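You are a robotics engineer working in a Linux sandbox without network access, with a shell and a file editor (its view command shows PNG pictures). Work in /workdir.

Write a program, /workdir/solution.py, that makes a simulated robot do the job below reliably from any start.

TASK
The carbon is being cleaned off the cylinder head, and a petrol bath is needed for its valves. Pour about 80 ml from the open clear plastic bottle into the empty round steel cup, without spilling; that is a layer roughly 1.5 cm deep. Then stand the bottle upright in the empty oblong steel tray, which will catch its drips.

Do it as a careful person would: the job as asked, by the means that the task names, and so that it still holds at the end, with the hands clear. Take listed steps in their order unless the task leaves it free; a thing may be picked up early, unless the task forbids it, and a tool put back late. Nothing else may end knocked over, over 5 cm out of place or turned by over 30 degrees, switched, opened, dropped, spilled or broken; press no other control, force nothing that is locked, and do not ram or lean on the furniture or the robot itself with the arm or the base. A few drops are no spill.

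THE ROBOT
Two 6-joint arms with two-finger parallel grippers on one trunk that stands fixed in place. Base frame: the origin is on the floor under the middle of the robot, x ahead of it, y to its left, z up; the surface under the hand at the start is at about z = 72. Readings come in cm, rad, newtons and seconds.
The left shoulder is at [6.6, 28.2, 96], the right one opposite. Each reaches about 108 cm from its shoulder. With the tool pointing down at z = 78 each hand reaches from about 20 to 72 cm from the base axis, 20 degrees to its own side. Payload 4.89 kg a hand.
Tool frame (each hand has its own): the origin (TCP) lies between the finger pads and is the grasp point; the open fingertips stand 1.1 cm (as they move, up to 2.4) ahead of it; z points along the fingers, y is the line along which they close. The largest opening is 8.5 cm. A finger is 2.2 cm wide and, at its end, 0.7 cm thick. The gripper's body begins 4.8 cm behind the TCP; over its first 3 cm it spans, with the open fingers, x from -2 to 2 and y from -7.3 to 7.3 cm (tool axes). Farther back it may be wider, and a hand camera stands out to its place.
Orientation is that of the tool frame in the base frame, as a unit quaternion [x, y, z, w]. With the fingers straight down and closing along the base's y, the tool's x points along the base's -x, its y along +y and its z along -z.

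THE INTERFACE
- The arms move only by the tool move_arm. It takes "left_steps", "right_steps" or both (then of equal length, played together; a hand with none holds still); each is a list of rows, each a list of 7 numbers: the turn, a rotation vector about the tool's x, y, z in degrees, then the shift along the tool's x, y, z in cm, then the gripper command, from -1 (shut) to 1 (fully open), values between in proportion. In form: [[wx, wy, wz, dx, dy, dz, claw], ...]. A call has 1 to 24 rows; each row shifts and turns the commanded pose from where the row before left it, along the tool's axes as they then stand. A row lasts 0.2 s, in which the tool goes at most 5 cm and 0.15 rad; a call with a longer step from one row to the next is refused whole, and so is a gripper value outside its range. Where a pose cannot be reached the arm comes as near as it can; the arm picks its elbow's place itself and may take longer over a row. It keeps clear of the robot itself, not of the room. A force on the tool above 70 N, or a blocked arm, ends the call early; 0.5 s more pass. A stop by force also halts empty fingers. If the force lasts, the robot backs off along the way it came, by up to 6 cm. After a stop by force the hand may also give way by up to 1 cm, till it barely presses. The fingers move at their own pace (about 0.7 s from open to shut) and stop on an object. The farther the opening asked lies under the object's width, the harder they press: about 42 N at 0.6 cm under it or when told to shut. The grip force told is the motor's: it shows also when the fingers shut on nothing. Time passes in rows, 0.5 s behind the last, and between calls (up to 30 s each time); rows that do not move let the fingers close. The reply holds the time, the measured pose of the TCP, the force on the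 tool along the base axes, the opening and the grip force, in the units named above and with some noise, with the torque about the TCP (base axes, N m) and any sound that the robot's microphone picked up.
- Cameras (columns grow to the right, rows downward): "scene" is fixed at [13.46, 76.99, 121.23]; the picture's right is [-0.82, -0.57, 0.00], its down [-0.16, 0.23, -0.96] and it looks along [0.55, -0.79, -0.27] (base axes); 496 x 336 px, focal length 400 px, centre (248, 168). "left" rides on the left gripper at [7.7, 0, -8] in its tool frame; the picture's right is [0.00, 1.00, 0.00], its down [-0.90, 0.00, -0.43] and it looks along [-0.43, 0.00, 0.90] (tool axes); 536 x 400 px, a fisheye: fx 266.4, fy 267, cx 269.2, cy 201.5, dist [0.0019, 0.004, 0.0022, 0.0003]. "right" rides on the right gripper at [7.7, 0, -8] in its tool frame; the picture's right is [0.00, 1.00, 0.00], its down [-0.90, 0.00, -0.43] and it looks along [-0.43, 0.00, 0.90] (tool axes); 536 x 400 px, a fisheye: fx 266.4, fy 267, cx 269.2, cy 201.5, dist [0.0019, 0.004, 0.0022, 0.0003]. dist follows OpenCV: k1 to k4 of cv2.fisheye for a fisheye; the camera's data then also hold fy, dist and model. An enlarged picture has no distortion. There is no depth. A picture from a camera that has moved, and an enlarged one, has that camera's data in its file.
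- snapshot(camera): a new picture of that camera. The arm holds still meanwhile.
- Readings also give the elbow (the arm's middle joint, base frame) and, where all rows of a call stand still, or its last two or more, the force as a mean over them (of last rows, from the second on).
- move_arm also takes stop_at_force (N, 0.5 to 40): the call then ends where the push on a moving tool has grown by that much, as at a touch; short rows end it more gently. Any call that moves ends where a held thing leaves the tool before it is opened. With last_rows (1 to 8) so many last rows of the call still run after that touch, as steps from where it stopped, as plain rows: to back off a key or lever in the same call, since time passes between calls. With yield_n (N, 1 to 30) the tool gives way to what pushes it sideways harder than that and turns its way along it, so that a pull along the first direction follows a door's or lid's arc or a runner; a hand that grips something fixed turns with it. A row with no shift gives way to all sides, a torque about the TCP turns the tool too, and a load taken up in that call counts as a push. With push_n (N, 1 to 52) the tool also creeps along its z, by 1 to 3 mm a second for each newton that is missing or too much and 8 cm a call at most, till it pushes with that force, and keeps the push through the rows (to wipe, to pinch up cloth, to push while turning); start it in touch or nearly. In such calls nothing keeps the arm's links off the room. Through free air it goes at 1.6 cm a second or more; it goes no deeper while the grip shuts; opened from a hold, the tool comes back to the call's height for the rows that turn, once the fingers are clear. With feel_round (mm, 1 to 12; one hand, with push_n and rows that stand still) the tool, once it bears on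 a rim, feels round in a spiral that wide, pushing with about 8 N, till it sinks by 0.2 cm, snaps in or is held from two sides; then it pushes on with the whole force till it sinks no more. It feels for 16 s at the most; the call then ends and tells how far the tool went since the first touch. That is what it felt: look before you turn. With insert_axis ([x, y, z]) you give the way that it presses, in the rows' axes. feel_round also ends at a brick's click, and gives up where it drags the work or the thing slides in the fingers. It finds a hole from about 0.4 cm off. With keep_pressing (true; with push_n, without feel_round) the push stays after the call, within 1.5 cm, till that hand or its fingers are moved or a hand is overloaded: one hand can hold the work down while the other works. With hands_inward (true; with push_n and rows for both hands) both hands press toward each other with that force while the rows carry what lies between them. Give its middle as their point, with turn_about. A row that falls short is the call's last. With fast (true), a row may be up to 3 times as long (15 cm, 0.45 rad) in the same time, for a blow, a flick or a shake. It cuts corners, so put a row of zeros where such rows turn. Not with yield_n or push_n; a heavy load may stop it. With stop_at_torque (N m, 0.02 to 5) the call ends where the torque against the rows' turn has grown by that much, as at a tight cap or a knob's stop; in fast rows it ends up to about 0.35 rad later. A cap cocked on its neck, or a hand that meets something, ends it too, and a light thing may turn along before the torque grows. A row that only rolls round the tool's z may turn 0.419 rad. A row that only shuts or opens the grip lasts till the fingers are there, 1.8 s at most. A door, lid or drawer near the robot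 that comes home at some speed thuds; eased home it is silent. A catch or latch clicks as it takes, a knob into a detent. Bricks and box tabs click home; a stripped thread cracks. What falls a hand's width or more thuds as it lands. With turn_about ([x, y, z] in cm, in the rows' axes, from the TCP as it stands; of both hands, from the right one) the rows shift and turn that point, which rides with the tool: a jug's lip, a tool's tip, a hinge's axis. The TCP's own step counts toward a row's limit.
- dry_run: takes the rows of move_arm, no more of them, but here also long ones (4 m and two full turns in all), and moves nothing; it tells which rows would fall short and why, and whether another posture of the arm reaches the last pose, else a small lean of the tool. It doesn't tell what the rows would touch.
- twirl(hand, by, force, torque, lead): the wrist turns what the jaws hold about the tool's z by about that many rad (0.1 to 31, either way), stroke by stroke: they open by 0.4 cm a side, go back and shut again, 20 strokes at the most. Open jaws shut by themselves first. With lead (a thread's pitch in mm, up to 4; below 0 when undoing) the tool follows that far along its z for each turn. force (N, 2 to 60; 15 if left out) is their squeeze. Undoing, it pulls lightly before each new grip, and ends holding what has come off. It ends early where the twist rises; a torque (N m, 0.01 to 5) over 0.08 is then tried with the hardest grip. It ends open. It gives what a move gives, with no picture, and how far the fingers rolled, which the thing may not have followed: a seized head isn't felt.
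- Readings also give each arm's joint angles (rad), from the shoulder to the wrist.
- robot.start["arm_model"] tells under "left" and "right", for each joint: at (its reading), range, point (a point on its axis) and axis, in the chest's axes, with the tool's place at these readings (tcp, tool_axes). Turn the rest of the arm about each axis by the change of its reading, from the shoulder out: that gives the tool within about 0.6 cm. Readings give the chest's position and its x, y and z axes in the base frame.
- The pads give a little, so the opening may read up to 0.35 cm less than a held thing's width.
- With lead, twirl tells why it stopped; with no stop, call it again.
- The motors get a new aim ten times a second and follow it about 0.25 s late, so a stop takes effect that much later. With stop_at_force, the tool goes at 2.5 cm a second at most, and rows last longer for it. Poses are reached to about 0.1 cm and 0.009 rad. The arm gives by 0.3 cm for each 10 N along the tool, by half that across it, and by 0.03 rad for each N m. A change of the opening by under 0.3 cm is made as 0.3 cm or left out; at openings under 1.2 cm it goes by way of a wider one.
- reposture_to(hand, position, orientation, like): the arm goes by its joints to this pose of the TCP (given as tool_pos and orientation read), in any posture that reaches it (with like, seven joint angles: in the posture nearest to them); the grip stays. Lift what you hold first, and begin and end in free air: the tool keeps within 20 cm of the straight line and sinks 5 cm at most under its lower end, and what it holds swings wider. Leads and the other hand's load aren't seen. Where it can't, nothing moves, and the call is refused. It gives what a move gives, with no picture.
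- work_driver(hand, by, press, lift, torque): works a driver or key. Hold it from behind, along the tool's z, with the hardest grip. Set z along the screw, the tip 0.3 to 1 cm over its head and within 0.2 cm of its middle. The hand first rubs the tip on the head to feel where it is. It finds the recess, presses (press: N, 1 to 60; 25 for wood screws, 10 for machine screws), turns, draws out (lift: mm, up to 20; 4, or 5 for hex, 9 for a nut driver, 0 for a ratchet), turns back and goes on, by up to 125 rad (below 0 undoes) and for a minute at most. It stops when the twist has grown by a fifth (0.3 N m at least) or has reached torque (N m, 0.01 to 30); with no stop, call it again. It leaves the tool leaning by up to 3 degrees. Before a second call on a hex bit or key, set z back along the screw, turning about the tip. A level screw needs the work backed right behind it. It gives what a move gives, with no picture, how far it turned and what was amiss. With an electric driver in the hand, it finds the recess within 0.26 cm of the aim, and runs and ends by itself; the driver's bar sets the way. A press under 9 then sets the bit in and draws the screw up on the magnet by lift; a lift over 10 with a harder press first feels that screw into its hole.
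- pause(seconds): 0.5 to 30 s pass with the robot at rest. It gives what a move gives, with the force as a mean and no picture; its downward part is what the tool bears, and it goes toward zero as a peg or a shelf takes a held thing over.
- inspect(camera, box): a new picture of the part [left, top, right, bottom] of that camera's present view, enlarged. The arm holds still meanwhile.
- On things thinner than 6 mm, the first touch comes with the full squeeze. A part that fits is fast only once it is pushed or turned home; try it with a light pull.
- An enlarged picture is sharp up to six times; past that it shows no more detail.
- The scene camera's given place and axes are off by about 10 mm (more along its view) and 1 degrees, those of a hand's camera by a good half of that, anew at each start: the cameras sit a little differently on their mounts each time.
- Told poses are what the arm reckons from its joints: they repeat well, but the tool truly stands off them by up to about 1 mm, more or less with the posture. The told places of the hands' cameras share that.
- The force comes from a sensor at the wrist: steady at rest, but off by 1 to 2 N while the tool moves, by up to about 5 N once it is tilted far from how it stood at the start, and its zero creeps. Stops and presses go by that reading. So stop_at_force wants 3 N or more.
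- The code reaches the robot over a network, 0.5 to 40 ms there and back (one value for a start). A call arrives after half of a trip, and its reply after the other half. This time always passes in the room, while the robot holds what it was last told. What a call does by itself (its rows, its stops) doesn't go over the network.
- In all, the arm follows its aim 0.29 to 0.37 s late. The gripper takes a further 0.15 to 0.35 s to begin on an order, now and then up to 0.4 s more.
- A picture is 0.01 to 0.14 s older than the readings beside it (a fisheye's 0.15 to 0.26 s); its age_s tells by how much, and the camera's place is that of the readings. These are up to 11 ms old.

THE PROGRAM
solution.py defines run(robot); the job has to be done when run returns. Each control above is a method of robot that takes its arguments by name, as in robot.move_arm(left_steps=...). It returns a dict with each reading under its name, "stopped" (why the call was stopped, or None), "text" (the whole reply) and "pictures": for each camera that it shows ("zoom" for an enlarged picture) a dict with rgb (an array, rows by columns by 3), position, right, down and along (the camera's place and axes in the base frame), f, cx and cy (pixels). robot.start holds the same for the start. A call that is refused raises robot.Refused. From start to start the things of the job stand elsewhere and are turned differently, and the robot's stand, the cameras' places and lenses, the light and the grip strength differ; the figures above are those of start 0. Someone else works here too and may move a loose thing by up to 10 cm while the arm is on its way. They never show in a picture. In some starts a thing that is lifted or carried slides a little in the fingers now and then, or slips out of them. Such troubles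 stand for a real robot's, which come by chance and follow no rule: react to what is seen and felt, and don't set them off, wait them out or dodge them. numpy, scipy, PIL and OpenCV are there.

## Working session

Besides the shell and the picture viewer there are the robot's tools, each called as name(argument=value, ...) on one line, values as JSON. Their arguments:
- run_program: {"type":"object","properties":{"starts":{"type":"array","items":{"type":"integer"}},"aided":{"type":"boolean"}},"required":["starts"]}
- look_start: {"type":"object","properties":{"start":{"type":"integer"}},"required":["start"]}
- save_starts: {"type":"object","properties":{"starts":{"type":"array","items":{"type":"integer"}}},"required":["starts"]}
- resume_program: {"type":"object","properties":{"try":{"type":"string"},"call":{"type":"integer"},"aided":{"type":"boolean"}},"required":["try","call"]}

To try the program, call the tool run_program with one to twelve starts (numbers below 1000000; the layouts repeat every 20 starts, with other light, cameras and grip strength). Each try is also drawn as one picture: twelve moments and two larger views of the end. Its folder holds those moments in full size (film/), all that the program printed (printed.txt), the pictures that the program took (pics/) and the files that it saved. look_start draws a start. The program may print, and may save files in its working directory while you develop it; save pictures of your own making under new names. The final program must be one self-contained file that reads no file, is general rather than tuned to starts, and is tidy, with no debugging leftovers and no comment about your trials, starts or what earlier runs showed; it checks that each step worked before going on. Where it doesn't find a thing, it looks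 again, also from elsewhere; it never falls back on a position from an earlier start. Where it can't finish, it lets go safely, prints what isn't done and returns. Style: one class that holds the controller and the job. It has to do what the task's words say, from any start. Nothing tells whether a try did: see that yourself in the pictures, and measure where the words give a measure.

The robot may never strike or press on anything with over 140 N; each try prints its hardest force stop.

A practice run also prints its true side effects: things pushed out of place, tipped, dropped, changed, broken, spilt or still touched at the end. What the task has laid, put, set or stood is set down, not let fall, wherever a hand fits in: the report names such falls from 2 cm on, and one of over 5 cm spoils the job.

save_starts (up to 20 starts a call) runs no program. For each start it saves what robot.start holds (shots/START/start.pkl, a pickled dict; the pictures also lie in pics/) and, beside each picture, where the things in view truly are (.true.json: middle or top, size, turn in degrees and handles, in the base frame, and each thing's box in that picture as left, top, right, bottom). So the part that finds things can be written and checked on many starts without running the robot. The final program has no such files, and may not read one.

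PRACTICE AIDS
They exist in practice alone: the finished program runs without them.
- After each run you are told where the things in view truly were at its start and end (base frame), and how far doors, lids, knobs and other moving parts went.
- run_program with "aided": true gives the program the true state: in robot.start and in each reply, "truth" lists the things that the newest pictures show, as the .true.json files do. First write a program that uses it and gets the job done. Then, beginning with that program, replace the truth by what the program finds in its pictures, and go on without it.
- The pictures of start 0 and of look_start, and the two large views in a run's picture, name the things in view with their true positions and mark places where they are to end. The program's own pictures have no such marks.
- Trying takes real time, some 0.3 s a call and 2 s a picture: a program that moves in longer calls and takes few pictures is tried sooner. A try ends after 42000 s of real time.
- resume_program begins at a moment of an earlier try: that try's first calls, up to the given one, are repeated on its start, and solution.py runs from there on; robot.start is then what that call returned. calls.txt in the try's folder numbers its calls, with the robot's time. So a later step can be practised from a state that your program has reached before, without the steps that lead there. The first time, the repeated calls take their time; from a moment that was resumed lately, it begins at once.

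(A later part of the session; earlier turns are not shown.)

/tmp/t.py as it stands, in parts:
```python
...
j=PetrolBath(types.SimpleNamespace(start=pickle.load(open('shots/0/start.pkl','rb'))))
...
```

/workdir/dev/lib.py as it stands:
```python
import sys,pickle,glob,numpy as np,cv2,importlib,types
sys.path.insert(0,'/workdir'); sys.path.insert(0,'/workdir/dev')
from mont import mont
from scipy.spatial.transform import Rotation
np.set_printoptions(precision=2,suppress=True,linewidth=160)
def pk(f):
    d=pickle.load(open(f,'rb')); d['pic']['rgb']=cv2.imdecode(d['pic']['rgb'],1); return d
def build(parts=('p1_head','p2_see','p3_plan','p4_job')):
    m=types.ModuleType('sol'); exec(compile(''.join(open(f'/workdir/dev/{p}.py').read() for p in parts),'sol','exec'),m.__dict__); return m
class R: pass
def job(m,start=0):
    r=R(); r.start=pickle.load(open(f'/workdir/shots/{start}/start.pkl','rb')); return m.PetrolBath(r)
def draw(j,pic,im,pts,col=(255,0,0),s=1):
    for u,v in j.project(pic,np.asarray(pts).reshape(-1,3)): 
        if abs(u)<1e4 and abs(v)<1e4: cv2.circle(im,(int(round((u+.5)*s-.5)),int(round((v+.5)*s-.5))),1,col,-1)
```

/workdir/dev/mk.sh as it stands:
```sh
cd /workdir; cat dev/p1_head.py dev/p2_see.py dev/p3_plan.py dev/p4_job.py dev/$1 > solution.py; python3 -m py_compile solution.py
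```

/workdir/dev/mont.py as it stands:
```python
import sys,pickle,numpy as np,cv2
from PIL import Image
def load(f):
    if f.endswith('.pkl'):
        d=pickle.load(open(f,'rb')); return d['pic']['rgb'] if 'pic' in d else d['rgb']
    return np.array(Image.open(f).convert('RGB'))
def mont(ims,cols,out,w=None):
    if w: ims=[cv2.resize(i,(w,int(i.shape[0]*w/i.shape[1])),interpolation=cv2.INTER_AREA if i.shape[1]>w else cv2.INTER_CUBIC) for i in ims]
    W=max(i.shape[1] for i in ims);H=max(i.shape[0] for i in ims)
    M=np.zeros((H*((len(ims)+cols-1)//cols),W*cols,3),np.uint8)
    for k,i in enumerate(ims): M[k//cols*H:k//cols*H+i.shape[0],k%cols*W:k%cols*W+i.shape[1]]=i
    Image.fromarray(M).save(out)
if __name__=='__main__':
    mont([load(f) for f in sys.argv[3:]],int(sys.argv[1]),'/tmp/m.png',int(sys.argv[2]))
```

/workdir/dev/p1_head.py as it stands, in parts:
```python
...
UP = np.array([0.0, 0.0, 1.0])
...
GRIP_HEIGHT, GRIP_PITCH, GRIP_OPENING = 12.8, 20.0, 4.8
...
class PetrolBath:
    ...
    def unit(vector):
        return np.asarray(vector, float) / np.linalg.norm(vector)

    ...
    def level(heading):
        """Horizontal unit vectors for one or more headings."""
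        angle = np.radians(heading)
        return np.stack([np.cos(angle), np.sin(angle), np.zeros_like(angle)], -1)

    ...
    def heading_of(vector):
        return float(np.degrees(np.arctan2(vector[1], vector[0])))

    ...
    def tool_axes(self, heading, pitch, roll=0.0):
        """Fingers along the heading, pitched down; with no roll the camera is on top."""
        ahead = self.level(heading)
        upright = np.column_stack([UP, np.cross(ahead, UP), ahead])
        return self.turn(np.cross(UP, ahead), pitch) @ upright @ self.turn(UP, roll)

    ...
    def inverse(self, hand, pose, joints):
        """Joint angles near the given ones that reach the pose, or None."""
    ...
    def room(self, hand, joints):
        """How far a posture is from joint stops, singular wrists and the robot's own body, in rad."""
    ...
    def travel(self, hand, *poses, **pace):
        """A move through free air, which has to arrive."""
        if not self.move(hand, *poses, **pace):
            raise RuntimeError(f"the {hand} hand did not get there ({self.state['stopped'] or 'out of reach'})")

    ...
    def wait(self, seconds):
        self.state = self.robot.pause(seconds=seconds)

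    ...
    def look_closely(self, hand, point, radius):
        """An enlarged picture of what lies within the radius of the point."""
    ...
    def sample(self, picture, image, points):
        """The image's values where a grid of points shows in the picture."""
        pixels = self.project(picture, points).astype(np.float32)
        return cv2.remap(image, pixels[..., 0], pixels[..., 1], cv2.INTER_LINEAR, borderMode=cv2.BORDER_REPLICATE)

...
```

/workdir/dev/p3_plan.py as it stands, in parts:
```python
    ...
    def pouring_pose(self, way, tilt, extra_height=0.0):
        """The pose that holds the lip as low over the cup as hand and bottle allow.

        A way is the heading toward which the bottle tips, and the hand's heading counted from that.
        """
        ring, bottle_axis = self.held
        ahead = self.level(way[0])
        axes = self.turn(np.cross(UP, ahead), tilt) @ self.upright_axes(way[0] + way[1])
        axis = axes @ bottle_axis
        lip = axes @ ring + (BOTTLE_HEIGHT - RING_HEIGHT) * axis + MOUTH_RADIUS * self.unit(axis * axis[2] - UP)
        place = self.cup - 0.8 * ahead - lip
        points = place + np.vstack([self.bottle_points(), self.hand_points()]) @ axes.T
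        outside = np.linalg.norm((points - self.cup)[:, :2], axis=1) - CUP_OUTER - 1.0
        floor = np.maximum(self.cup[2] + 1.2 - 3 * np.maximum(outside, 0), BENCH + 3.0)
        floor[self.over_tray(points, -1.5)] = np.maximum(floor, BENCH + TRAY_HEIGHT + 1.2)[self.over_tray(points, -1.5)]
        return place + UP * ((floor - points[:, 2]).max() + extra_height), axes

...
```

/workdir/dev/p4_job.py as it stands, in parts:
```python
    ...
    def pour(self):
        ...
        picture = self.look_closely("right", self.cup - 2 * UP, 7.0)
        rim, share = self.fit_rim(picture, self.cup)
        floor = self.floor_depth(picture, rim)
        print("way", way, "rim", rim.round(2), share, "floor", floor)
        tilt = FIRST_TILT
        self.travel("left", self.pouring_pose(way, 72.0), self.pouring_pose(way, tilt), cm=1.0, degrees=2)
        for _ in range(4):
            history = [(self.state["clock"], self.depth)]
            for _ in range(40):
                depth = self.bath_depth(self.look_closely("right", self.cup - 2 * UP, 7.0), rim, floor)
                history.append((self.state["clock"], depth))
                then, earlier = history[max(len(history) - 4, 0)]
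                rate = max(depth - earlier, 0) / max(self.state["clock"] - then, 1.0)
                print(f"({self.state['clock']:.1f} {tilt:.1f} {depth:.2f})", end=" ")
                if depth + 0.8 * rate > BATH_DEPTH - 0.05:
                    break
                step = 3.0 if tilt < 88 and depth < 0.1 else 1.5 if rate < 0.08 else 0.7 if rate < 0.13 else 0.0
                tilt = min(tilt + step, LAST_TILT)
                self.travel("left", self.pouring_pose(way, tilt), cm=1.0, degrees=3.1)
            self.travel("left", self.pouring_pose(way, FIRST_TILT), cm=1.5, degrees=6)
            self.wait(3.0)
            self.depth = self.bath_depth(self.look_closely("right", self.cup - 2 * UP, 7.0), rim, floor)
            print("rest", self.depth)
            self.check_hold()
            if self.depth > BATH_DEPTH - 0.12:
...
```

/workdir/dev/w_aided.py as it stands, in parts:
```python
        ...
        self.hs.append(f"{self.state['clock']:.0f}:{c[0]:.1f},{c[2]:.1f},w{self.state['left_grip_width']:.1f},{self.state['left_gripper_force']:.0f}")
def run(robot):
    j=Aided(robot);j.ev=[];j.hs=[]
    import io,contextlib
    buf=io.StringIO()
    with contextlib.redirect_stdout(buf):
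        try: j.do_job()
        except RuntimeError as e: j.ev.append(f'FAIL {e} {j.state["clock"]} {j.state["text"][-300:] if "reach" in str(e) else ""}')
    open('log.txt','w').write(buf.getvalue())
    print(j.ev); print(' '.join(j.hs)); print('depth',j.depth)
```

View /tmp/m.png

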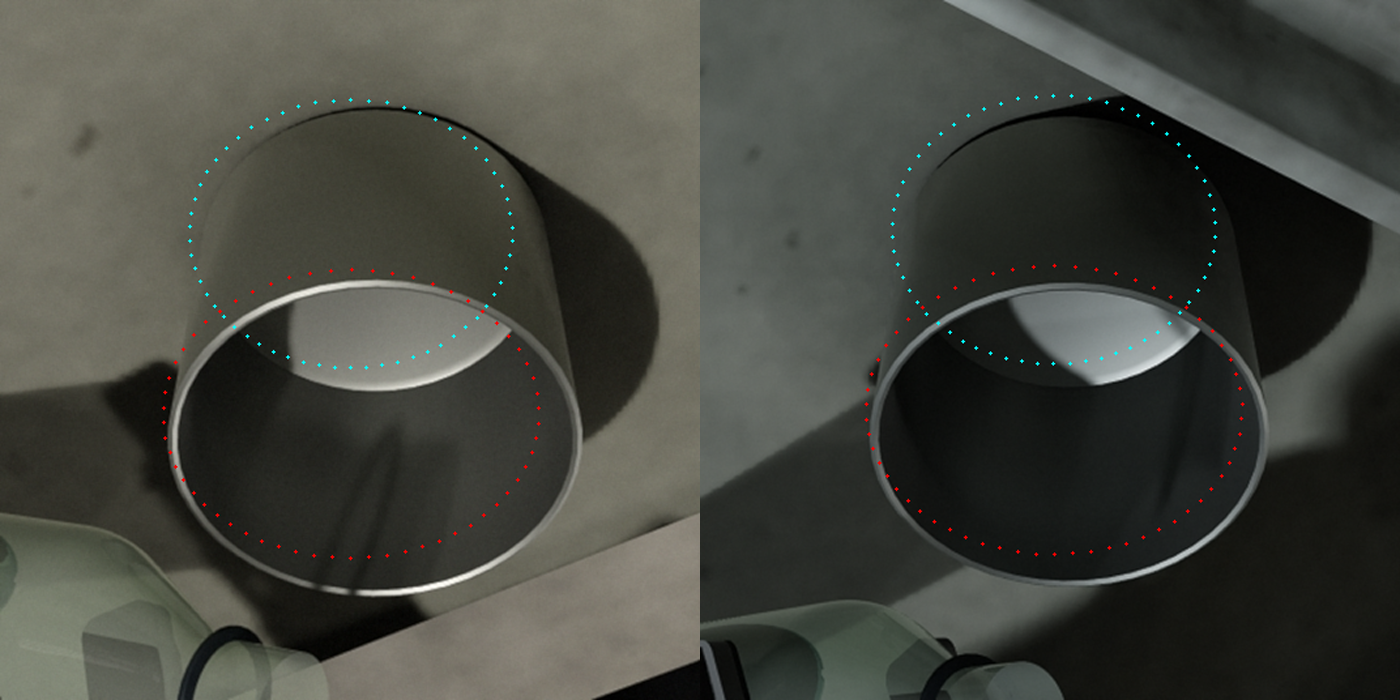

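```bash
cd /workdir; cat > /tmp/a.py <<'E'
import sys; sys.path.insert(0,'/workdir/dev')
from lib import *
ims=[]
for r,ns in(('006_start3',(26,27,28,29,31,34,36,37)),('006_start14',(26,27,28,29,32,33,34,37))):
    for n in ns:
        d=pk(glob.glob(f'runs/{r}/{n:03d}_*.pk')[0]); ims.append((255*(d['pic']['rgb'][120:]/255.)**.7).astype(np.uint8))
mont(ims,4,'/tmp/m.png',400)
E
python3 /tmp/a.py
```

```text
(no output)
```

View /tmp/m.png

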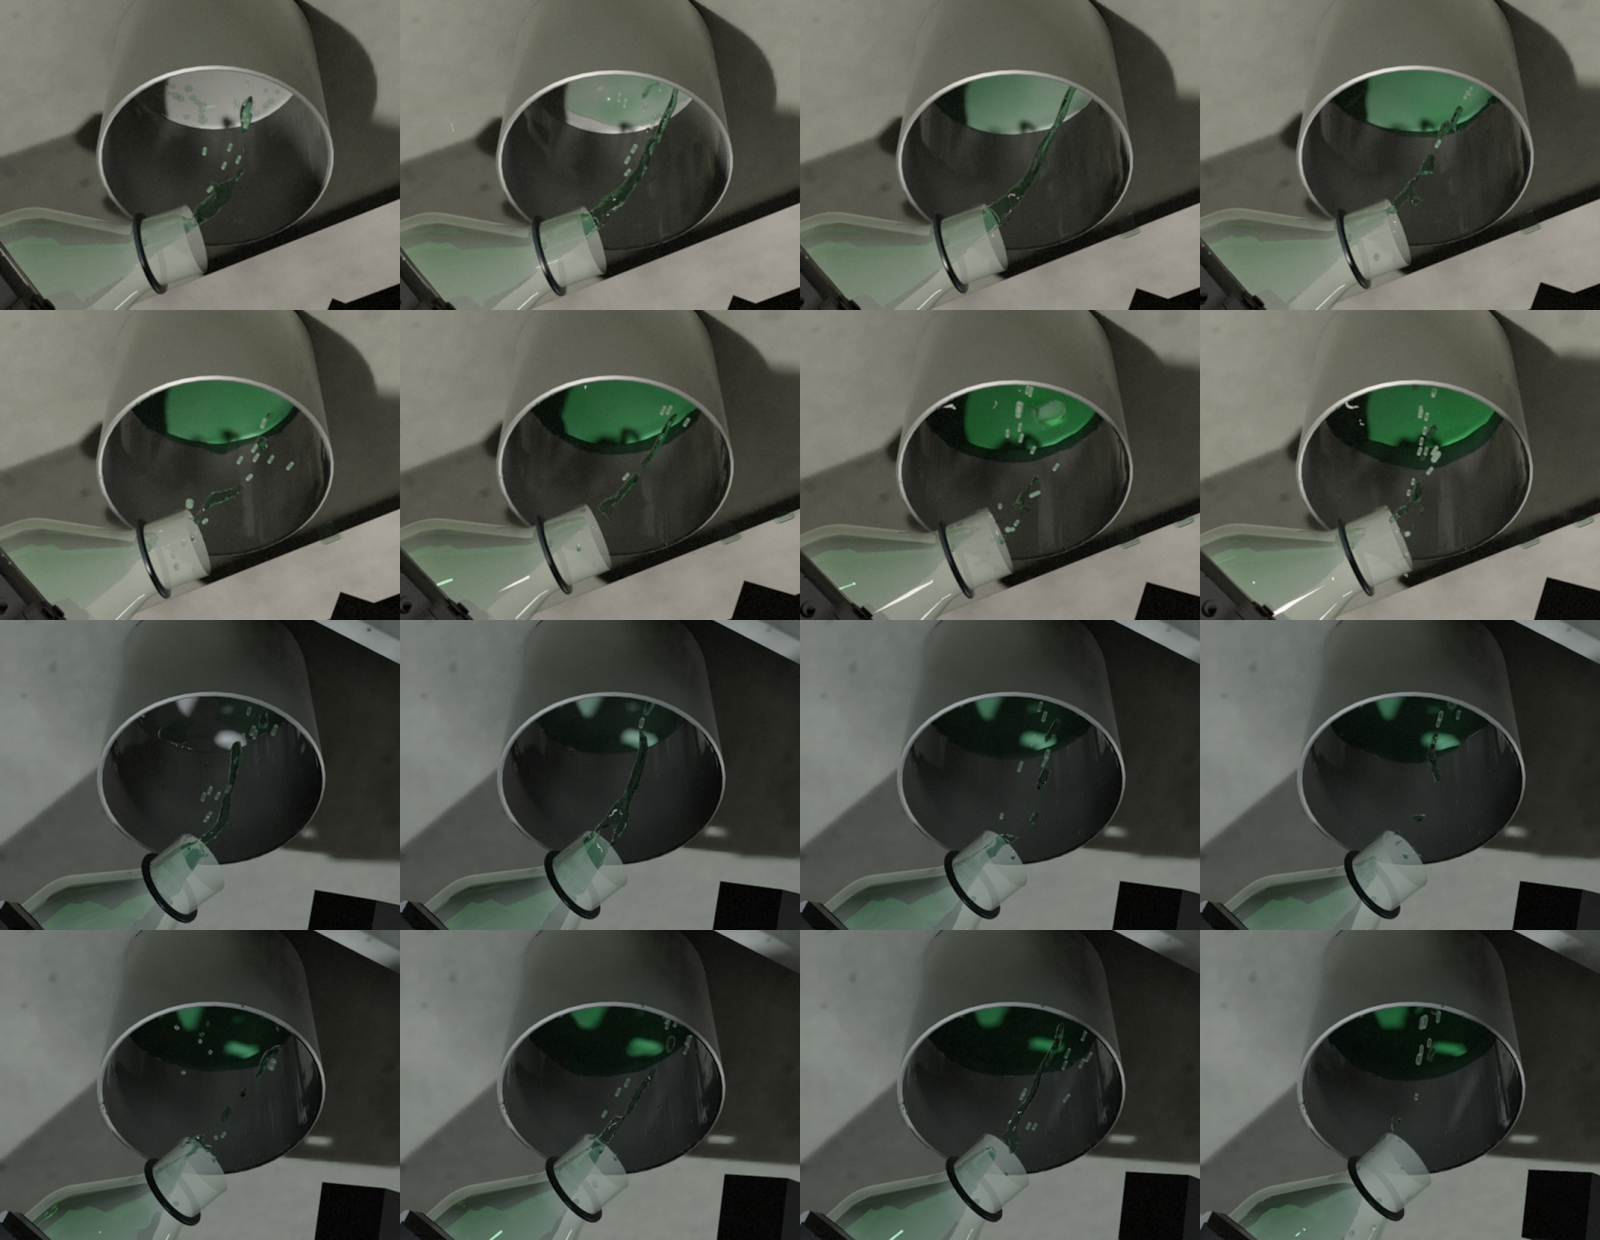

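```bash
cd /workdir; cat > /tmp/a.py <<'E'
import sys; sys.path.insert(0,'/workdir/dev')
from lib import *
ims=[]
for n in (3,4,5,7,8,9,10,12,13,14,15,39,41,42,43,45):
    d=pk(glob.glob(f'runs/006_start3/{n:03d}_*.pk')[0]); im=d['pic']['rgb']
    if im.shape[0]>400: im=cv2.copyMakeBorder(cv2.resize(im,(400,400)),0,0,68,68,0)
    im=(255*(im/255.)**.8).astype(np.uint8); cv2.putText(im,f"{n} {d['tag']}",(5,20),0,.7,(255,255,0),2); ims.append(im)
mont(ims,4,'/tmp/m.png',440)
E
python3 /tmp/a.py
```

```text
(no output)
```

View /tmp/m.png

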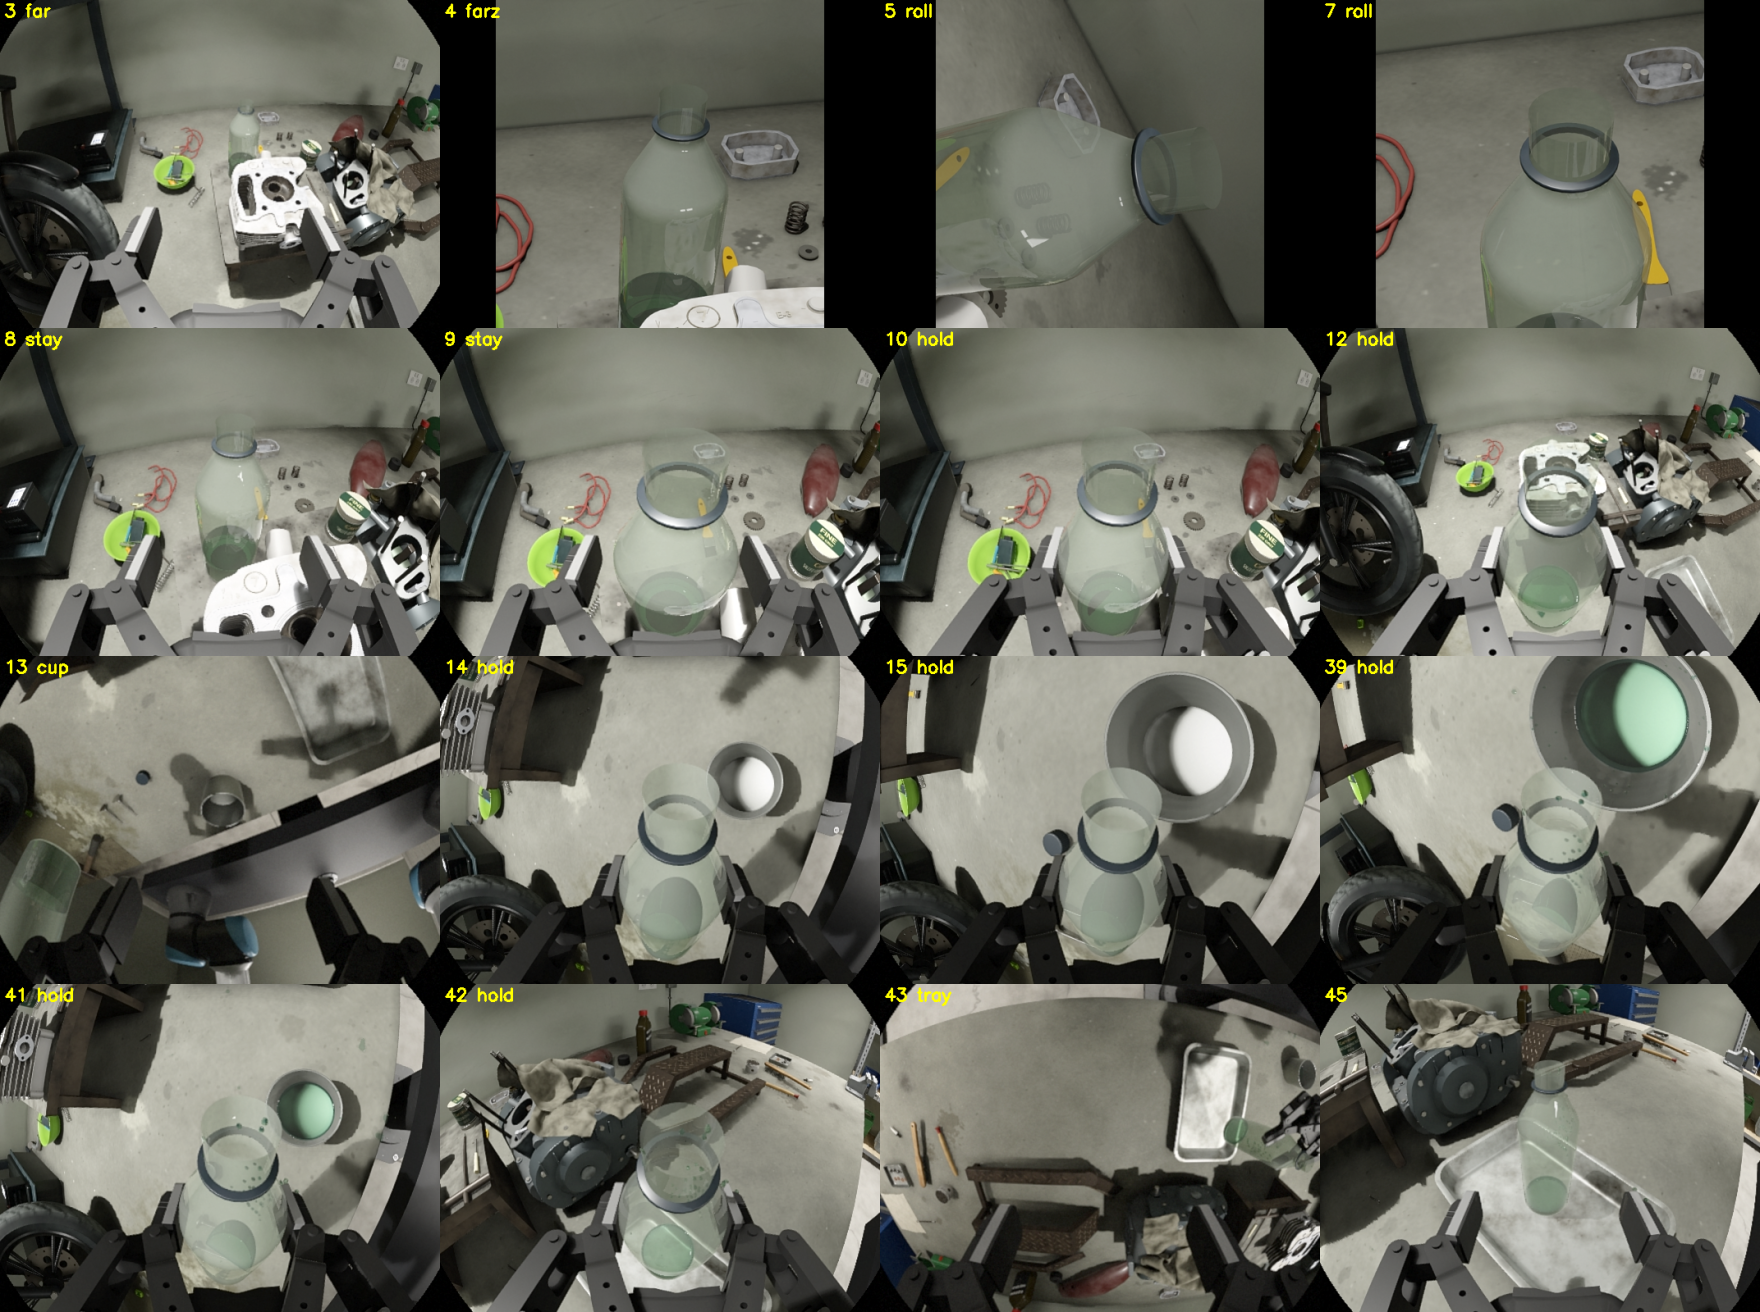

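```bash
cd /workdir; python3 - <<'E'
import re
s=open('dev/p3_plan.py').read(); s=s.replace("self.cup - 0.8 * ahead - lip","self.cup - 1.6 * ahead - lip"); open('dev/p3_plan.py','w').write(s)
s=open('dev/p4_job.py').read()
s=s.replace("step = 3.0 if tilt < 88 and depth < 0.1 else 1.5 if rate < 0.08 else 0.7 if rate < 0.13 else 0.0",
"step = 3.0 if tilt < 88 and depth < 0.1 else 1.2 if depth < 0.1 else 0.8 if rate < 0.04 else 0.4 if rate < 0.08 else 0.0")
s=s.replace("for _ in range(40):","for _ in range(70):")
open('dev/p4_job.py','w').write(s)
s=open('dev/w_aided.py').read()
s=s.replace("def run(robot):","""    def level_check(self):
        self.travel('left',([55.,25.,116.],self.tool_axes(-10.,GRIP_PITCH)),cm=2.5,degrees=4)
        self.travel('right',([52.,-10.,108.],self.tool_axes(90.,50.,180.)))
        self.wait(2.);self.wait(3.); self.ev.append(f"F{self.state['left_contact_force']}")
        self.tag='level';self.look_closely('right',np.array([55.,25.,112.]),13)
        self.travel('right',([42.0, -25.0, 122.0], self.tool_axes(45.0, 90.0, 180.0)))
    def pour(self):
        if CAL: self.level_check()
        super().pour()
        if CAL:
            self.travel('right',([42.0, -25.0, 122.0], self.tool_axes(45.0, 90.0, 180.0)))
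            self.level_check()
CAL=True
def run(robot):""")
open('dev/w_aided.py','w').write(s)
E
sh dev/mk.sh w_aided.py; cat > /tmp/a.py <<'E'
import sys; sys.path.insert(0,'/workdir/dev')
from lib import *
m=build(); j=job(m)
q=j.inverse('right',(np.array([52.,-10.,108.]),j.tool_axes(90.,50.,180.)),j.arms['right']['at']); print(q,j.room('right',q))
E
python3 /tmp/a.py; cat /tmp/t.py | head -30
```

```text
[ 0.07 -0.    1.9   1.95  0.87 -1.49] 0.5743898833617529
import pickle,time,types
exec(open('dev/p1_head.py').read()+open('dev/p3_plan.py').read())
j=PetrolBath(types.SimpleNamespace(start=pickle.load(open('shots/0/start.pkl','rb'))))
ax=np.array([np.cos(np.radians(20)),0,-np.sin(np.radians(20))]); j.held=(5.5*ax,ax); j.tray=(np.array([48,-16,76.2]),0.)
for y in [40,30,20,10,0]:
    row=[]
    for x in [27,32,38,46,55,62,68]:
        j.cup=np.array([x,y,79.5]);t=time.time();s='none'
        try:
            w=j.choose_way(); s=f'{w[0]:.0f}/{w[1]:.0f}'
            p=j.choose_watch(w); s+=f' w{j.heading_of(-p[1][:,0]):.0f}'
        except RuntimeError as e: s+=' X'
        row.append(f'{s:14s}')
    print(y,'|'.join(row),round(time.time()-t,2))
```

```bash
cd /workdir; grep -n "CAL\|1.6 \* ahead\|step = " solution.py
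```

```text
109:            step = np.linalg.solve(jacobian.T @ jacobian + 0.5 * np.eye(6), jacobian.T @ error)
331:        place = self.cup - 1.6 * ahead - lip
441:                step = 3.0 if tilt < 88 and depth < 0.1 else 1.2 if depth < 0.1 else 0.8 if rate < 0.04 else 0.4 if rate < 0.08 else 0.0
527:        if CAL: self.level_check()
529:        if CAL:
532:CAL=True
```

run_program(starts=[20,21,22,24,25,27], aided=true)

```text
start 20: the program ran to its end; ended at 128 s after 109 calls; force stops 0; side effects: none; picture: runs/007_start20/film.png
truly, at the start (base frame, cm): petrol bottle middle [96.6, 21.1, 101.0], turned -90.0 degrees; steel rinsing cup middle [65.2, 29.7, 75.8], turned -21.0 degrees; wash tray top [51.0, -11.0, 72.3], turned -89.0 degrees; cylinder head middle [85.0, 18.3, 96.0], turned -90.0 degrees
truly, at the end (base frame, cm): petrol bottle middle [50.9, -11.0, 82.4], turned -119.0 degrees; steel rinsing cup middle [65.2, 29.7, 75.8], turned -21.0 degrees; wash tray top [51.0, -11.0, 72.3], turned -89.0 degrees; steel wash tray middle [51.0, -11.0, 74.1], turned -90.0 degrees; T-handle scraper middle [83.2, 4.9, 91.4], turned 177.0 degrees; cream-handled pick middle [83.5, 2.3, 91.3], turned -6.0 degrees; narrow oily rag middle [81.7, -15.4, 90.1], its own corners [[74.1, -16.5, 88.7], [81.2, -23.1, 89.6], [88.7, -14.7, 92.1], [81.3, -8.1, 91.6]], 76% lying open; small rag middle [79.8, -25.4, 89.8], its own corners [[73.7, -22.3, 89.1], [75.9, -29.7, 87.7], [85.9, -28.4, 90.9], [84.0, -20.5, 90.1]], 79% lying open; split pin middle [72.7, 10.5, 72.1], turned -152.0 degrees
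truly, parts that move: scooter wheel turns from 0 (shut) to 360 (open) degrees: 0 at the start, 0 to 0 on the way, 0 at the end
['F[0.2, -1.4, -2.5]', 'F[0.9, -1.2, -1.7]']
25:-2.5,1.0,w5.6,30 27:-2.5,1.0,w5.6,29 47:-2.6,1.0,w5.6,29 55:-2.5,1.0,w5.6,29 58:-2.5,1.0,w5.6,30 88:-2.5,1.0,w5.6,29 114:-2.6,1.0,w5.6,28 118:-2.6,1.0,w5.6,28 123:-2.6,1.0,w5.6,28
depth 1.3800000000000012

start 21: the program ran to its end; ended at 151 s after 123 calls; force stops 0; side effects: none; picture: runs/007_start21/film.png
truly, at the start (base frame, cm): petrol bottle middle [91.6, 16.1, 101.0], turned -90.0 degrees; steel rinsing cup middle [50.6, 14.3, 75.8], turned -109.0 degrees; wash tray top [46.0, -16.0, 72.3], turned -88.0 degrees; narrow oily rag middle [76.7, -20.4, 90.1], its own corners [[69.1, -21.5, 88.7], [76.2, -28.1, 89.6], [83.7, -19.7, 92.1], [76.3, -13.1, 91.6]], 76% lying open; T-handle scraper middle [78.2, -0.1, 91.4], turned 177.0 degrees; cream-handled pick middle [78.5, -2.7, 91.3], turned -6.0 degrees; small rag middle [74.8, -30.3, 89.8], its own corners [[68.7, -27.3, 89.1], [70.9, -34.7, 87.7], [80.9, -33.4, 90.9], [79.0, -25.5, 90.1]], 79% lying open; large oily rag middle [88.0, -23.9, 93.0], its own corners [[80.7, -33.1, 89.7], [91.8, -34.9, 89.6], [100.3, -13.8, 92.7], [78.6, -18.8, 90.6]], 29% lying open; steel wash tray middle [46.0, -16.0, 74.1], turned -90.0 degrees; cylinder head middle [80.0, 13.3, 96.0], turned -90.0 degrees; paste tin lid middle [92.1, -2.2, 96.9], turned -90.0 degrees
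truly, at the end (base frame, cm): petrol bottle middle [46.0, -16.0, 82.4], turned -121.0 degrees; steel rinsing cup middle [50.6, 14.3, 75.8], turned -109.0 degrees; wash tray top [46.0, -16.0, 72.3], turned -89.0 degrees; steel wash tray middle [46.0, -16.0, 74.1], turned -90.0 degrees; T-handle scraper middle [78.2, -0.1, 91.4], turned 177.0 degrees; cream-handled pick middle [78.5, -2.7, 91.3], turned -6.0 degrees; narrow oily rag middle [76.7, -20.4, 90.1], its own corners [[69.1, -21.5, 88.7], [76.2, -28.1, 89.6], [83.7, -19.7, 92.1], [76.3, -13.1, 91.6]], 76% lying open; small rag middle [74.8, -30.3, 89.8], its own corners [[68.7, -27.3, 89.1], [70.9, -34.7, 87.7], [80.9, -33.4, 90.9], [79.0, -25.5, 90.1]], 79% lying open; split pin middle [67.7, 5.5, 72.1], turned -152.0 degrees
['F[0.4, 1.2, -0.5]', 'F[-0.1, 1.2, -0.3]']
25:-2.7,1.0,w5.6,22 28:-2.7,1.0,w5.6,22 46:-2.8,0.9,w5.6,22 55:-2.7,1.0,w5.6,22 58:-2.7,1.0,w5.6,22 83:-2.7,1.0,w5.6,21 92:-2.8,1.0,w5.6,21 101:-2.7,1.0,w5.6,21 110:-2.7,1.0,w5.6,22 136:-2.7,1.0,w5.6,21 140:-2.7,1.0,w5.6,21 146:-2.7,1.0,w5.6,21
depth 1.3966666666666678

start 22: the program ran to its end; ended at 125 s after 103 calls; force stops 0; side effects: none; picture: runs/007_start22/film.png
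truly, at the start (base frame, cm): petrol bottle middle [91.6, 11.1, 101.0], turned -90.0 degrees; steel rinsing cup middle [59.8, 10.8, 75.8], turned -51.0 degrees; wash tray top [46.0, -21.0, 72.3], turned -89.0 degrees; cylinder head middle [80.0, 8.3, 96.0], turned -90.0 degrees; T-handle scraper middle [78.2, -5.1, 91.4], turned 177.0 degrees; bottle cap middle [45.0, 23.0, 72.8], turned -90.0 degrees
truly, at the end (base frame, cm): petrol bottle middle [45.9, -21.1, 82.4], turned -122.0 degrees; steel rinsing cup middle [59.8, 10.8, 75.8], turned -51.0 degrees; wash tray top [46.0, -21.0, 72.3], turned -89.0 degrees; steel wash tray middle [46.0, -21.0, 74.1], turned -90.0 degrees; T-handle scraper middle [78.2, -5.1, 91.4], turned 177.0 degrees; cream-handled pick middle [78.5, -7.7, 91.3], turned -6.0 degrees; narrow oily rag middle [76.7, -25.4, 90.1], its own corners [[69.1, -26.5, 88.7], [76.2, -33.1, 89.6], [83.7, -24.7, 92.1], [76.3, -18.1, 91.6]], 76% lying open; split pin middle [67.7, 0.5, 72.1], turned -152.0 degrees; small rag middle [74.8, -35.4, 89.8], its own corners [[68.7, -32.3, 89.1], [70.9, -39.7, 87.7], [80.9, -38.4, 90.9], [79.0, -30.5, 90.1]], 79% lying open
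truly, parts that move: scooter wheel turns from 0 (shut) to 360 (open) degrees: 0 at the start, 0 to 0 on the way, 0 at the end
['F[2.1, 1.5, -0.6]', 'F[2.7, 0.7, -0.2]']
24:-2.6,1.1,w5.5,27 27:-2.6,1.2,w5.5,27 45:-2.6,1.1,w5.5,27 54:-2.7,1.1,w5.5,28 56:-2.7,1.1,w5.5,28 83:-2.6,1.1,w5.5,27 109:-2.7,1.1,w5.5,27 114:-2.7,1.1,w5.5,27 119:-2.6,1.1,w5.5,27
depth 1.4933333333333347

start 24: the program ran to its end; ended at 140 s after 118 calls; force stops 0; side effects: none; picture: runs/007_start24/film.png
truly, at the start (base frame, cm): petrol bottle middle [91.6, 16.1, 101.0], turned -90.0 degrees; steel rinsing cup middle [38.6, 12.4, 75.8], turned 120.0 degrees; wash tray top [46.0, -16.0, 72.3], turned -88.0 degrees; cylinder head middle [80.0, 13.3, 96.0], turned -90.0 degrees; narrow oily rag middle [76.7, -20.4, 90.1], its own corners [[69.1, -21.5, 88.7], [76.2, -28.1, 89.6], [83.7, -19.7, 92.1], [76.3, -13.1, 91.6]], 76% lying open; T-handle scraper middle [78.2, -0.1, 91.4], turned 177.0 degrees; small rag middle [74.8, -30.3, 89.8], its own corners [[68.7, -27.3, 89.1], [70.9, -34.7, 87.7], [80.9, -33.4, 90.9], [79.0, -25.5, 90.1]], 79% lying open; cream-handled pick middle [78.5, -2.7, 91.3], turned -6.0 degrees; large oily rag middle [88.0, -23.9, 93.0], its own corners [[80.7, -33.1, 89.7], [91.8, -34.9, 89.6], [100.3, -13.8, 92.7], [78.6, -18.8, 90.6]], 29% lying open; steel wash tray middle [46.0, -16.0, 74.1], turned -90.0 degrees
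truly, at the end (base frame, cm): petrol bottle middle [46.1, -16.1, 82.4], turned -121.0 degrees; steel rinsing cup middle [38.6, 12.4, 75.8], turned 120.0 degrees; wash tray top [46.0, -16.0, 72.3], turned -89.0 degrees; steel wash tray middle [46.0, -16.0, 74.1], turned -90.0 degrees; T-handle scraper middle [78.2, -0.1, 91.4], turned 177.0 degrees; cream-handled pick middle [78.5, -2.7, 91.3], turned -6.0 degrees; narrow oily rag middle [76.7, -20.4, 90.1], its own corners [[69.1, -21.5, 88.7], [76.2, -28.1, 89.6], [83.7, -19.7, 92.1], [76.3, -13.1, 91.6]], 76% lying open; small rag middle [74.8, -30.3, 89.8], its own corners [[68.7, -27.3, 89.1], [70.9, -34.7, 87.7], [80.9, -33.4, 90.9], [79.0, -25.5, 90.1]], 79% lying open; split pin middle [67.7, 5.5, 72.1], turned -152.0 degrees
['F[-0.2, 0.5, -0.8]', 'F[-0.3, 0.3, 0.1]']
24:-2.6,1.1,w5.6,30 27:-2.6,1.0,w5.6,31 45:-2.6,1.1,w5.6,30 56:-2.7,1.1,w5.6,30 58:-2.6,1.0,w5.6,30 80:-2.6,1.1,w5.6,30 96:-2.7,1.1,w5.6,29 125:-2.6,1.1,w5.6,30 129:-2.6,1.1,w5.6,29 135:-2.6,1.1,w5.6,29
depth 1.4200000000000013

start 25: the program ran to its end; ended at 26 s after 19 calls; force stops 0; side effects: petrol bottle is still touched; picture: runs/007_start25/film.png
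truly, at the start (base frame, cm): petrol bottle middle [96.6, 11.1, 101.0], turned -90.0 degrees; steel rinsing cup middle [61.9, 13.0, 75.8], turned -140.0 degrees; wash tray top [51.0, -21.0, 72.3], turned -89.0 degrees; T-handle scraper middle [83.2, -5.1, 91.4], turned 177.0 degrees; narrow oily rag middle [81.7, -25.4, 90.1], its own corners [[74.1, -26.5, 88.7], [81.2, -33.1, 89.6], [88.7, -24.7, 92.1], [81.3, -18.1, 91.6]], 76% lying open; small rag middle [79.8, -35.4, 89.8], its own corners [[73.7, -32.3, 89.1], [75.9, -39.7, 87.7], [85.9, -38.4, 90.9], [84.0, -30.5, 90.1]], 79% lying open; cylinder head middle [85.0, 8.3, 96.0], turned -90.0 degrees; cream-handled pick middle [83.5, -7.7, 91.3], turned -6.0 degrees
truly, at the end (base frame, cm): petrol bottle middle [96.5, 11.1, 107.9], turned -90.0 degrees; steel rinsing cup middle [61.9, 13.0, 75.8], turned -140.0 degrees; wash tray top [51.0, -21.0, 72.3], turned -89.0 degrees; cylinder head middle [85.0, 8.3, 96.0], turned -90.0 degrees; paste tin lid middle [97.1, -7.2, 96.9], turned -90.0 degrees; grinding paste tin middle [97.1, -7.2, 93.9], turned -90.0 degrees; low wooden stool middle [88.2, 4.3, 81.5], turned -90.0 degrees; cream-handled pick middle [83.5, -7.7, 91.3], turned -6.0 degrees; T-handle scraper middle [83.2, -5.1, 91.4], turned 177.0 degrees; long coil spring middle [104.9, 22.7, 72.8], turned -127.0 degrees; spring hook middle [112.8, 27.8, 75.4], turned -115.0 degrees; large oily rag middle [93.0, -28.9, 93.0], its own corners [[85.6, -38.1, 89.7], [96.8, -39.9, 89.6], [105.3, -18.8, 92.7], [83.6, -23.8, 90.6]], 29% lying open; green plastic bowl middle [114.2, 29.5, 74.8], turned -90.0 degrees; narrow oily rag middle [81.7, -25.4, 90.1], its own corners [[74.1, -26.5, 88.7], [81.2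, -33.1, 89.6], [88.7, -24.7, 92.1], [81.3, -18.1, 91.6]], 76% lying open; black ignition unit middle [116.8, 28.4, 74.9], turned -111.0 degrees; orange fuel filter middle [111.9, 30.9, 73.3], turned -51.0 degrees
["FAIL the left hand did not get there (out of reach) 25.7 h: 8.52\nright_gripper_force: 0.0\nright_joint angles: [0.096, -0.253, 0.0, 1.592, 1.339, 1.569, 0.098]\nright_elbow: [-4.7, -42.3, 137.09]\nleft joints allow a turn about the tool's z of: [2.967, -2.967]\nchest position: [-0.0, -0.01, 96.0]\nchest axes: [[1.0, 0.0, 0.0], [0.0, 1.0, 0.0], [0.0, 0.0, 1.0]]"]
24:-2.7,1.0,w5.5,35
depth 0.0

start 27: the program ran to its end; ended at 26 s after 19 calls; force stops 0; side effects: petrol bottle is still touched; picture: runs/007_start27/film.png
truly, at the start (base frame, cm): petrol bottle middle [96.6, 16.1, 101.0], turned -90.0 degrees; steel rinsing cup middle [66.9, 15.2, 75.8], turned 91.0 degrees; wash tray top [51.0, -16.0, 72.3], turned -88.0 degrees; cylinder head middle [85.0, 13.3, 96.0], turned -90.0 degrees
truly, at the end (base frame, cm): petrol bottle middle [96.6, 16.0, 111.6], turned -90.0 degrees; steel rinsing cup middle [66.9, 15.2, 75.8], turned 91.0 degrees; wash tray top [51.0, -16.0, 72.3], turned -88.0 degrees; cylinder head middle [85.0, 13.3, 96.0], turned -90.0 degrees; paste tin lid middle [97.1, -2.2, 96.9], turned -90.0 degrees; grinding paste tin middle [97.1, -2.2, 93.9], turned -90.0 degrees; low wooden stool middle [88.2, 9.3, 81.5], turned -90.0 degrees; cream-handled pick middle [83.5, -2.7, 91.3], turned -6.0 degrees; T-handle scraper middle [83.2, -0.1, 91.4], turned 177.0 degrees
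["FAIL the left hand did not get there (out of reach) 25.9  8.52\nright_gripper_force: 0.0\nright_joint angles: [0.098, -0.255, 0.0, 1.593, 1.342, 1.571, 0.098]\nright_elbow: [-4.69, -42.4, 137.09]\nleft joints allow a turn about the tool's z of: [2.967, -2.967]\nchest position: [-0.01, -0.01, 96.0]\nchest axes: [[1.0, 0.0, 0.0], [0.0, 1.0, 0.0], [0.0, 0.0, 1.0]]"]
24:-2.6,1.2,w5.6,25
depth 0.0
```

```bash
cd /workdir; for d in runs/007_start2[0124]; do echo $d; sed 's/(\([0-9.]*\) /(/g' $d/log.txt; done; cat > /tmp/a.py <<'E'
import sys; sys.path.insert(0,'/workdir/dev')
from lib import *
m=build(); j=job(m); ims=[]
for r in (20,21,22,24):
    for f in sorted(glob.glob(f'runs/007_start{r}/*level.pk')):
        d=pk(f); p=d['pic']; c=np.array(d['truth']['petrol bottle']['centre'])
        n=j.unit((c-p['position'])*[1,1,0]); s=np.cross(n,m.UP)
        zs=np.arange(11,-11.01,-.025); xs=np.arange(-4.5,4.5,.025)
        im=j.sample(p,p['rgb'],c+zs[:,None,None]*m.UP+xs[None,:,None]*s)
        im=np.clip(im*(110/im.mean()),0,255).astype(np.uint8)
        for z in range(0,21): cv2.line(im,(0,int((21-z)/.025)),(25 if z%5==0 else 12,int((21-z)/.025)),(255,255,0),1)
        ims.append(im[440:]); print(r,c,p['position'])
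mont(ims,4,'/tmp/m.png')
E
python3 /tmp/a.py
```

```text
runs/007_start20
way (np.float64(-95.0), 60.0) rim [65.   29.74 79.54] 1.0 floor 7.060000000000004
(80.0 0.00) (83.0 0.00) (86.0 0.00) (89.0 0.00) (90.2 0.00) (91.4 0.00) (92.6 0.00) (93.8 0.00) (95.0 0.28) (95.0 0.39) (95.0 0.58) (95.0 0.62) (95.0 0.69) (95.0 0.77) (95.4 0.72) (96.2 0.78) (97.0 0.84) (97.8 1.15) (97.8 1.16) (97.8 1.22) (97.8 1.23) (98.6 1.25) (99.4 1.23) (100.2 1.43) rest 1.3800000000000012
after 1.4133333333333347
runs/007_start21
way (np.float64(-105.0), 60.0) rim [50.35 13.18 79.98] 0.9444444444444444 floor 7.140000000000004
(80.0 0.00) (83.0 0.00) (86.0 0.00) (89.0 0.00) (90.2 0.00) (91.4 0.00) (92.6 0.01) (93.8 0.05) (95.0 0.02) (96.2 0.52) (96.2 0.66) (96.2 1.04) (96.2 0.87) (96.2 0.94) (96.2 0.91) (97.0 1.07) (97.4 1.17) (97.8 1.50) rest 1.2066666666666679
(97.8 1.29) (97.8 1.31) (97.8 1.40) rest 1.3166666666666678
(97.8 1.36) (98.2 1.62) rest 1.3600000000000012
(98.2 1.39) (99.0 1.42) rest 1.3966666666666678
after 1.3833333333333346
runs/007_start22
way (np.float64(-95.0), 30.0) rim [60.08 10.59 79.7 ] 0.8666666666666667 floor 7.140000000000004
(80.0 0.00) (83.0 0.00) (86.0 0.00) (89.0 0.00) (90.2 0.00) (91.4 0.00) (92.6 0.00) (93.8 0.17) (94.2 0.67) (94.2 0.48) (94.2 0.56) (94.2 0.74) (95.0 1.03) (95.0 0.79) (95.0 0.77) (95.8 1.02) (96.6 1.18) (96.6 1.25) (96.6 1.24) (97.0 1.28) (97.8 1.55) rest 1.4933333333333347
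after 1.5033333333333347
runs/007_start24
way (np.float64(-135.0), 40.0) rim [39.61 12.82 80.01] 0.9666666666666667 floor 7.140000000000004
(80.0 0.00) (83.0 0.01) (86.0 0.00) (89.0 0.01) (90.2 0.00) (91.4 0.00) (92.6 0.00) (93.8 0.18) (94.2 0.45) (94.2 0.44) (94.2 0.18) (95.0 0.30) (95.8 0.44) (96.6 0.62) (96.6 0.73) (96.6 1.45) rest 0.9100000000000008
(96.6 0.94) (97.4 0.95) (97.8 1.17) (97.8 1.13) (98.2 1.20) (98.2 1.28) (98.6 1.28) (99.0 1.35) (99.4 1.38) (100.2 1.47) rest 1.4200000000000013
after 1.4033333333333347
20 [ 55.1  24.9 113.3] [ 52.04 -20.92 109.03]
20 [ 55.   24.9 113.2] [ 52.01 -20.91 109.08]
21 [ 55.1  25.  113.1] [ 51.91 -21.08 109.1 ]
21 [ 55.1  24.9 113.2] [ 51.93 -21.09 109.03]
22 [ 55.1  25.  113.1] [ 52.08 -20.99 109.13]
22 [ 55.2  25.  113.1] [ 51.97 -20.97 109.14]
24 [ 55.1  24.9 113.2] [ 51.99 -20.96 109.14]
24 [ 55.2  24.9 113.2] [ 51.96 -20.94 109.12]
```

View /tmp/m.png

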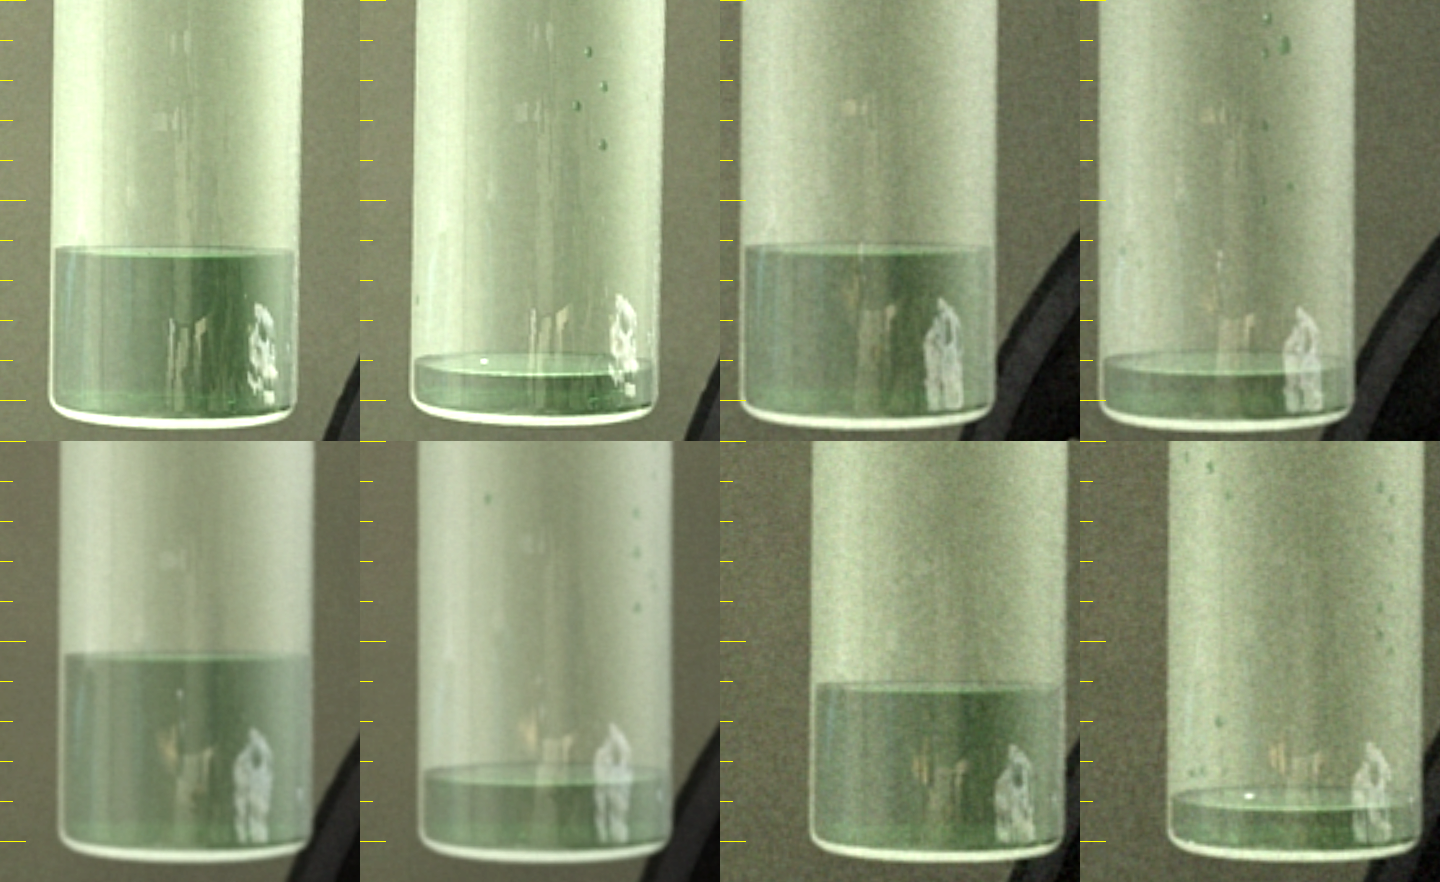

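```bash
cd /workdir; cat > /tmp/a.py <<'E'
import sys; sys.path.insert(0,'/workdir/dev')
from lib import *
m=build(); j=job(m); UP=m.UP
d=pk(glob.glob('runs/007_start25/009*')[0])
for k,t in d['truth'].items():
    c=t.get('centre',t.get('top'))
    if c[2]>80 and c[0]>60 : print(k,c,t['size'],t['yaw'])
sh=j.arms['left']['point'][0]; print(sh)
for z,pitch,back in((103.8,20,0),(103.8,25,0),(104.5,17,0),(116.3,20,0),(116.3,8,1.5),(110,14,.7),(116.3,5,2)):
    row=[]
    for y in(-5,0,5,11,16,21,30):
        best=None
        for dh in(-9,-3,3,9):
            q=m.WRIST_UP; last=0
            for x in np.arange(88,110,.5):
                p=np.array([x,y,z]); h=j.heading_of(p-sh)+dh
                q=j.inverse('left',(p-back*j.level(h),j.tool_axes(h,pitch)),q)
                if q is None or j.room('left',q)<0: break
                last=x
            if best is None or last>best[0]: best=(last,dh)
        row.append(best)
    print(z,pitch,back,[(float(a),b) for a,b in row])
E
python3 /tmp/a.py
```

```text
petrol bottle [96.6, 11.1, 101.0] [6.3, 6.3, 20.0] -90.0
T-handle scraper [83.2, -5.1, 91.4] [20.6, 10.0, 1.2] 177.0Traceback (most recent call last):
  File "/tmp/a.py", line 7, in <module>
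    if c[2]>80 and c[0]>60 : print(k,c,t['size'],t['yaw'])
                                       ~^^^^^^^^
KeyError: 'size'
```

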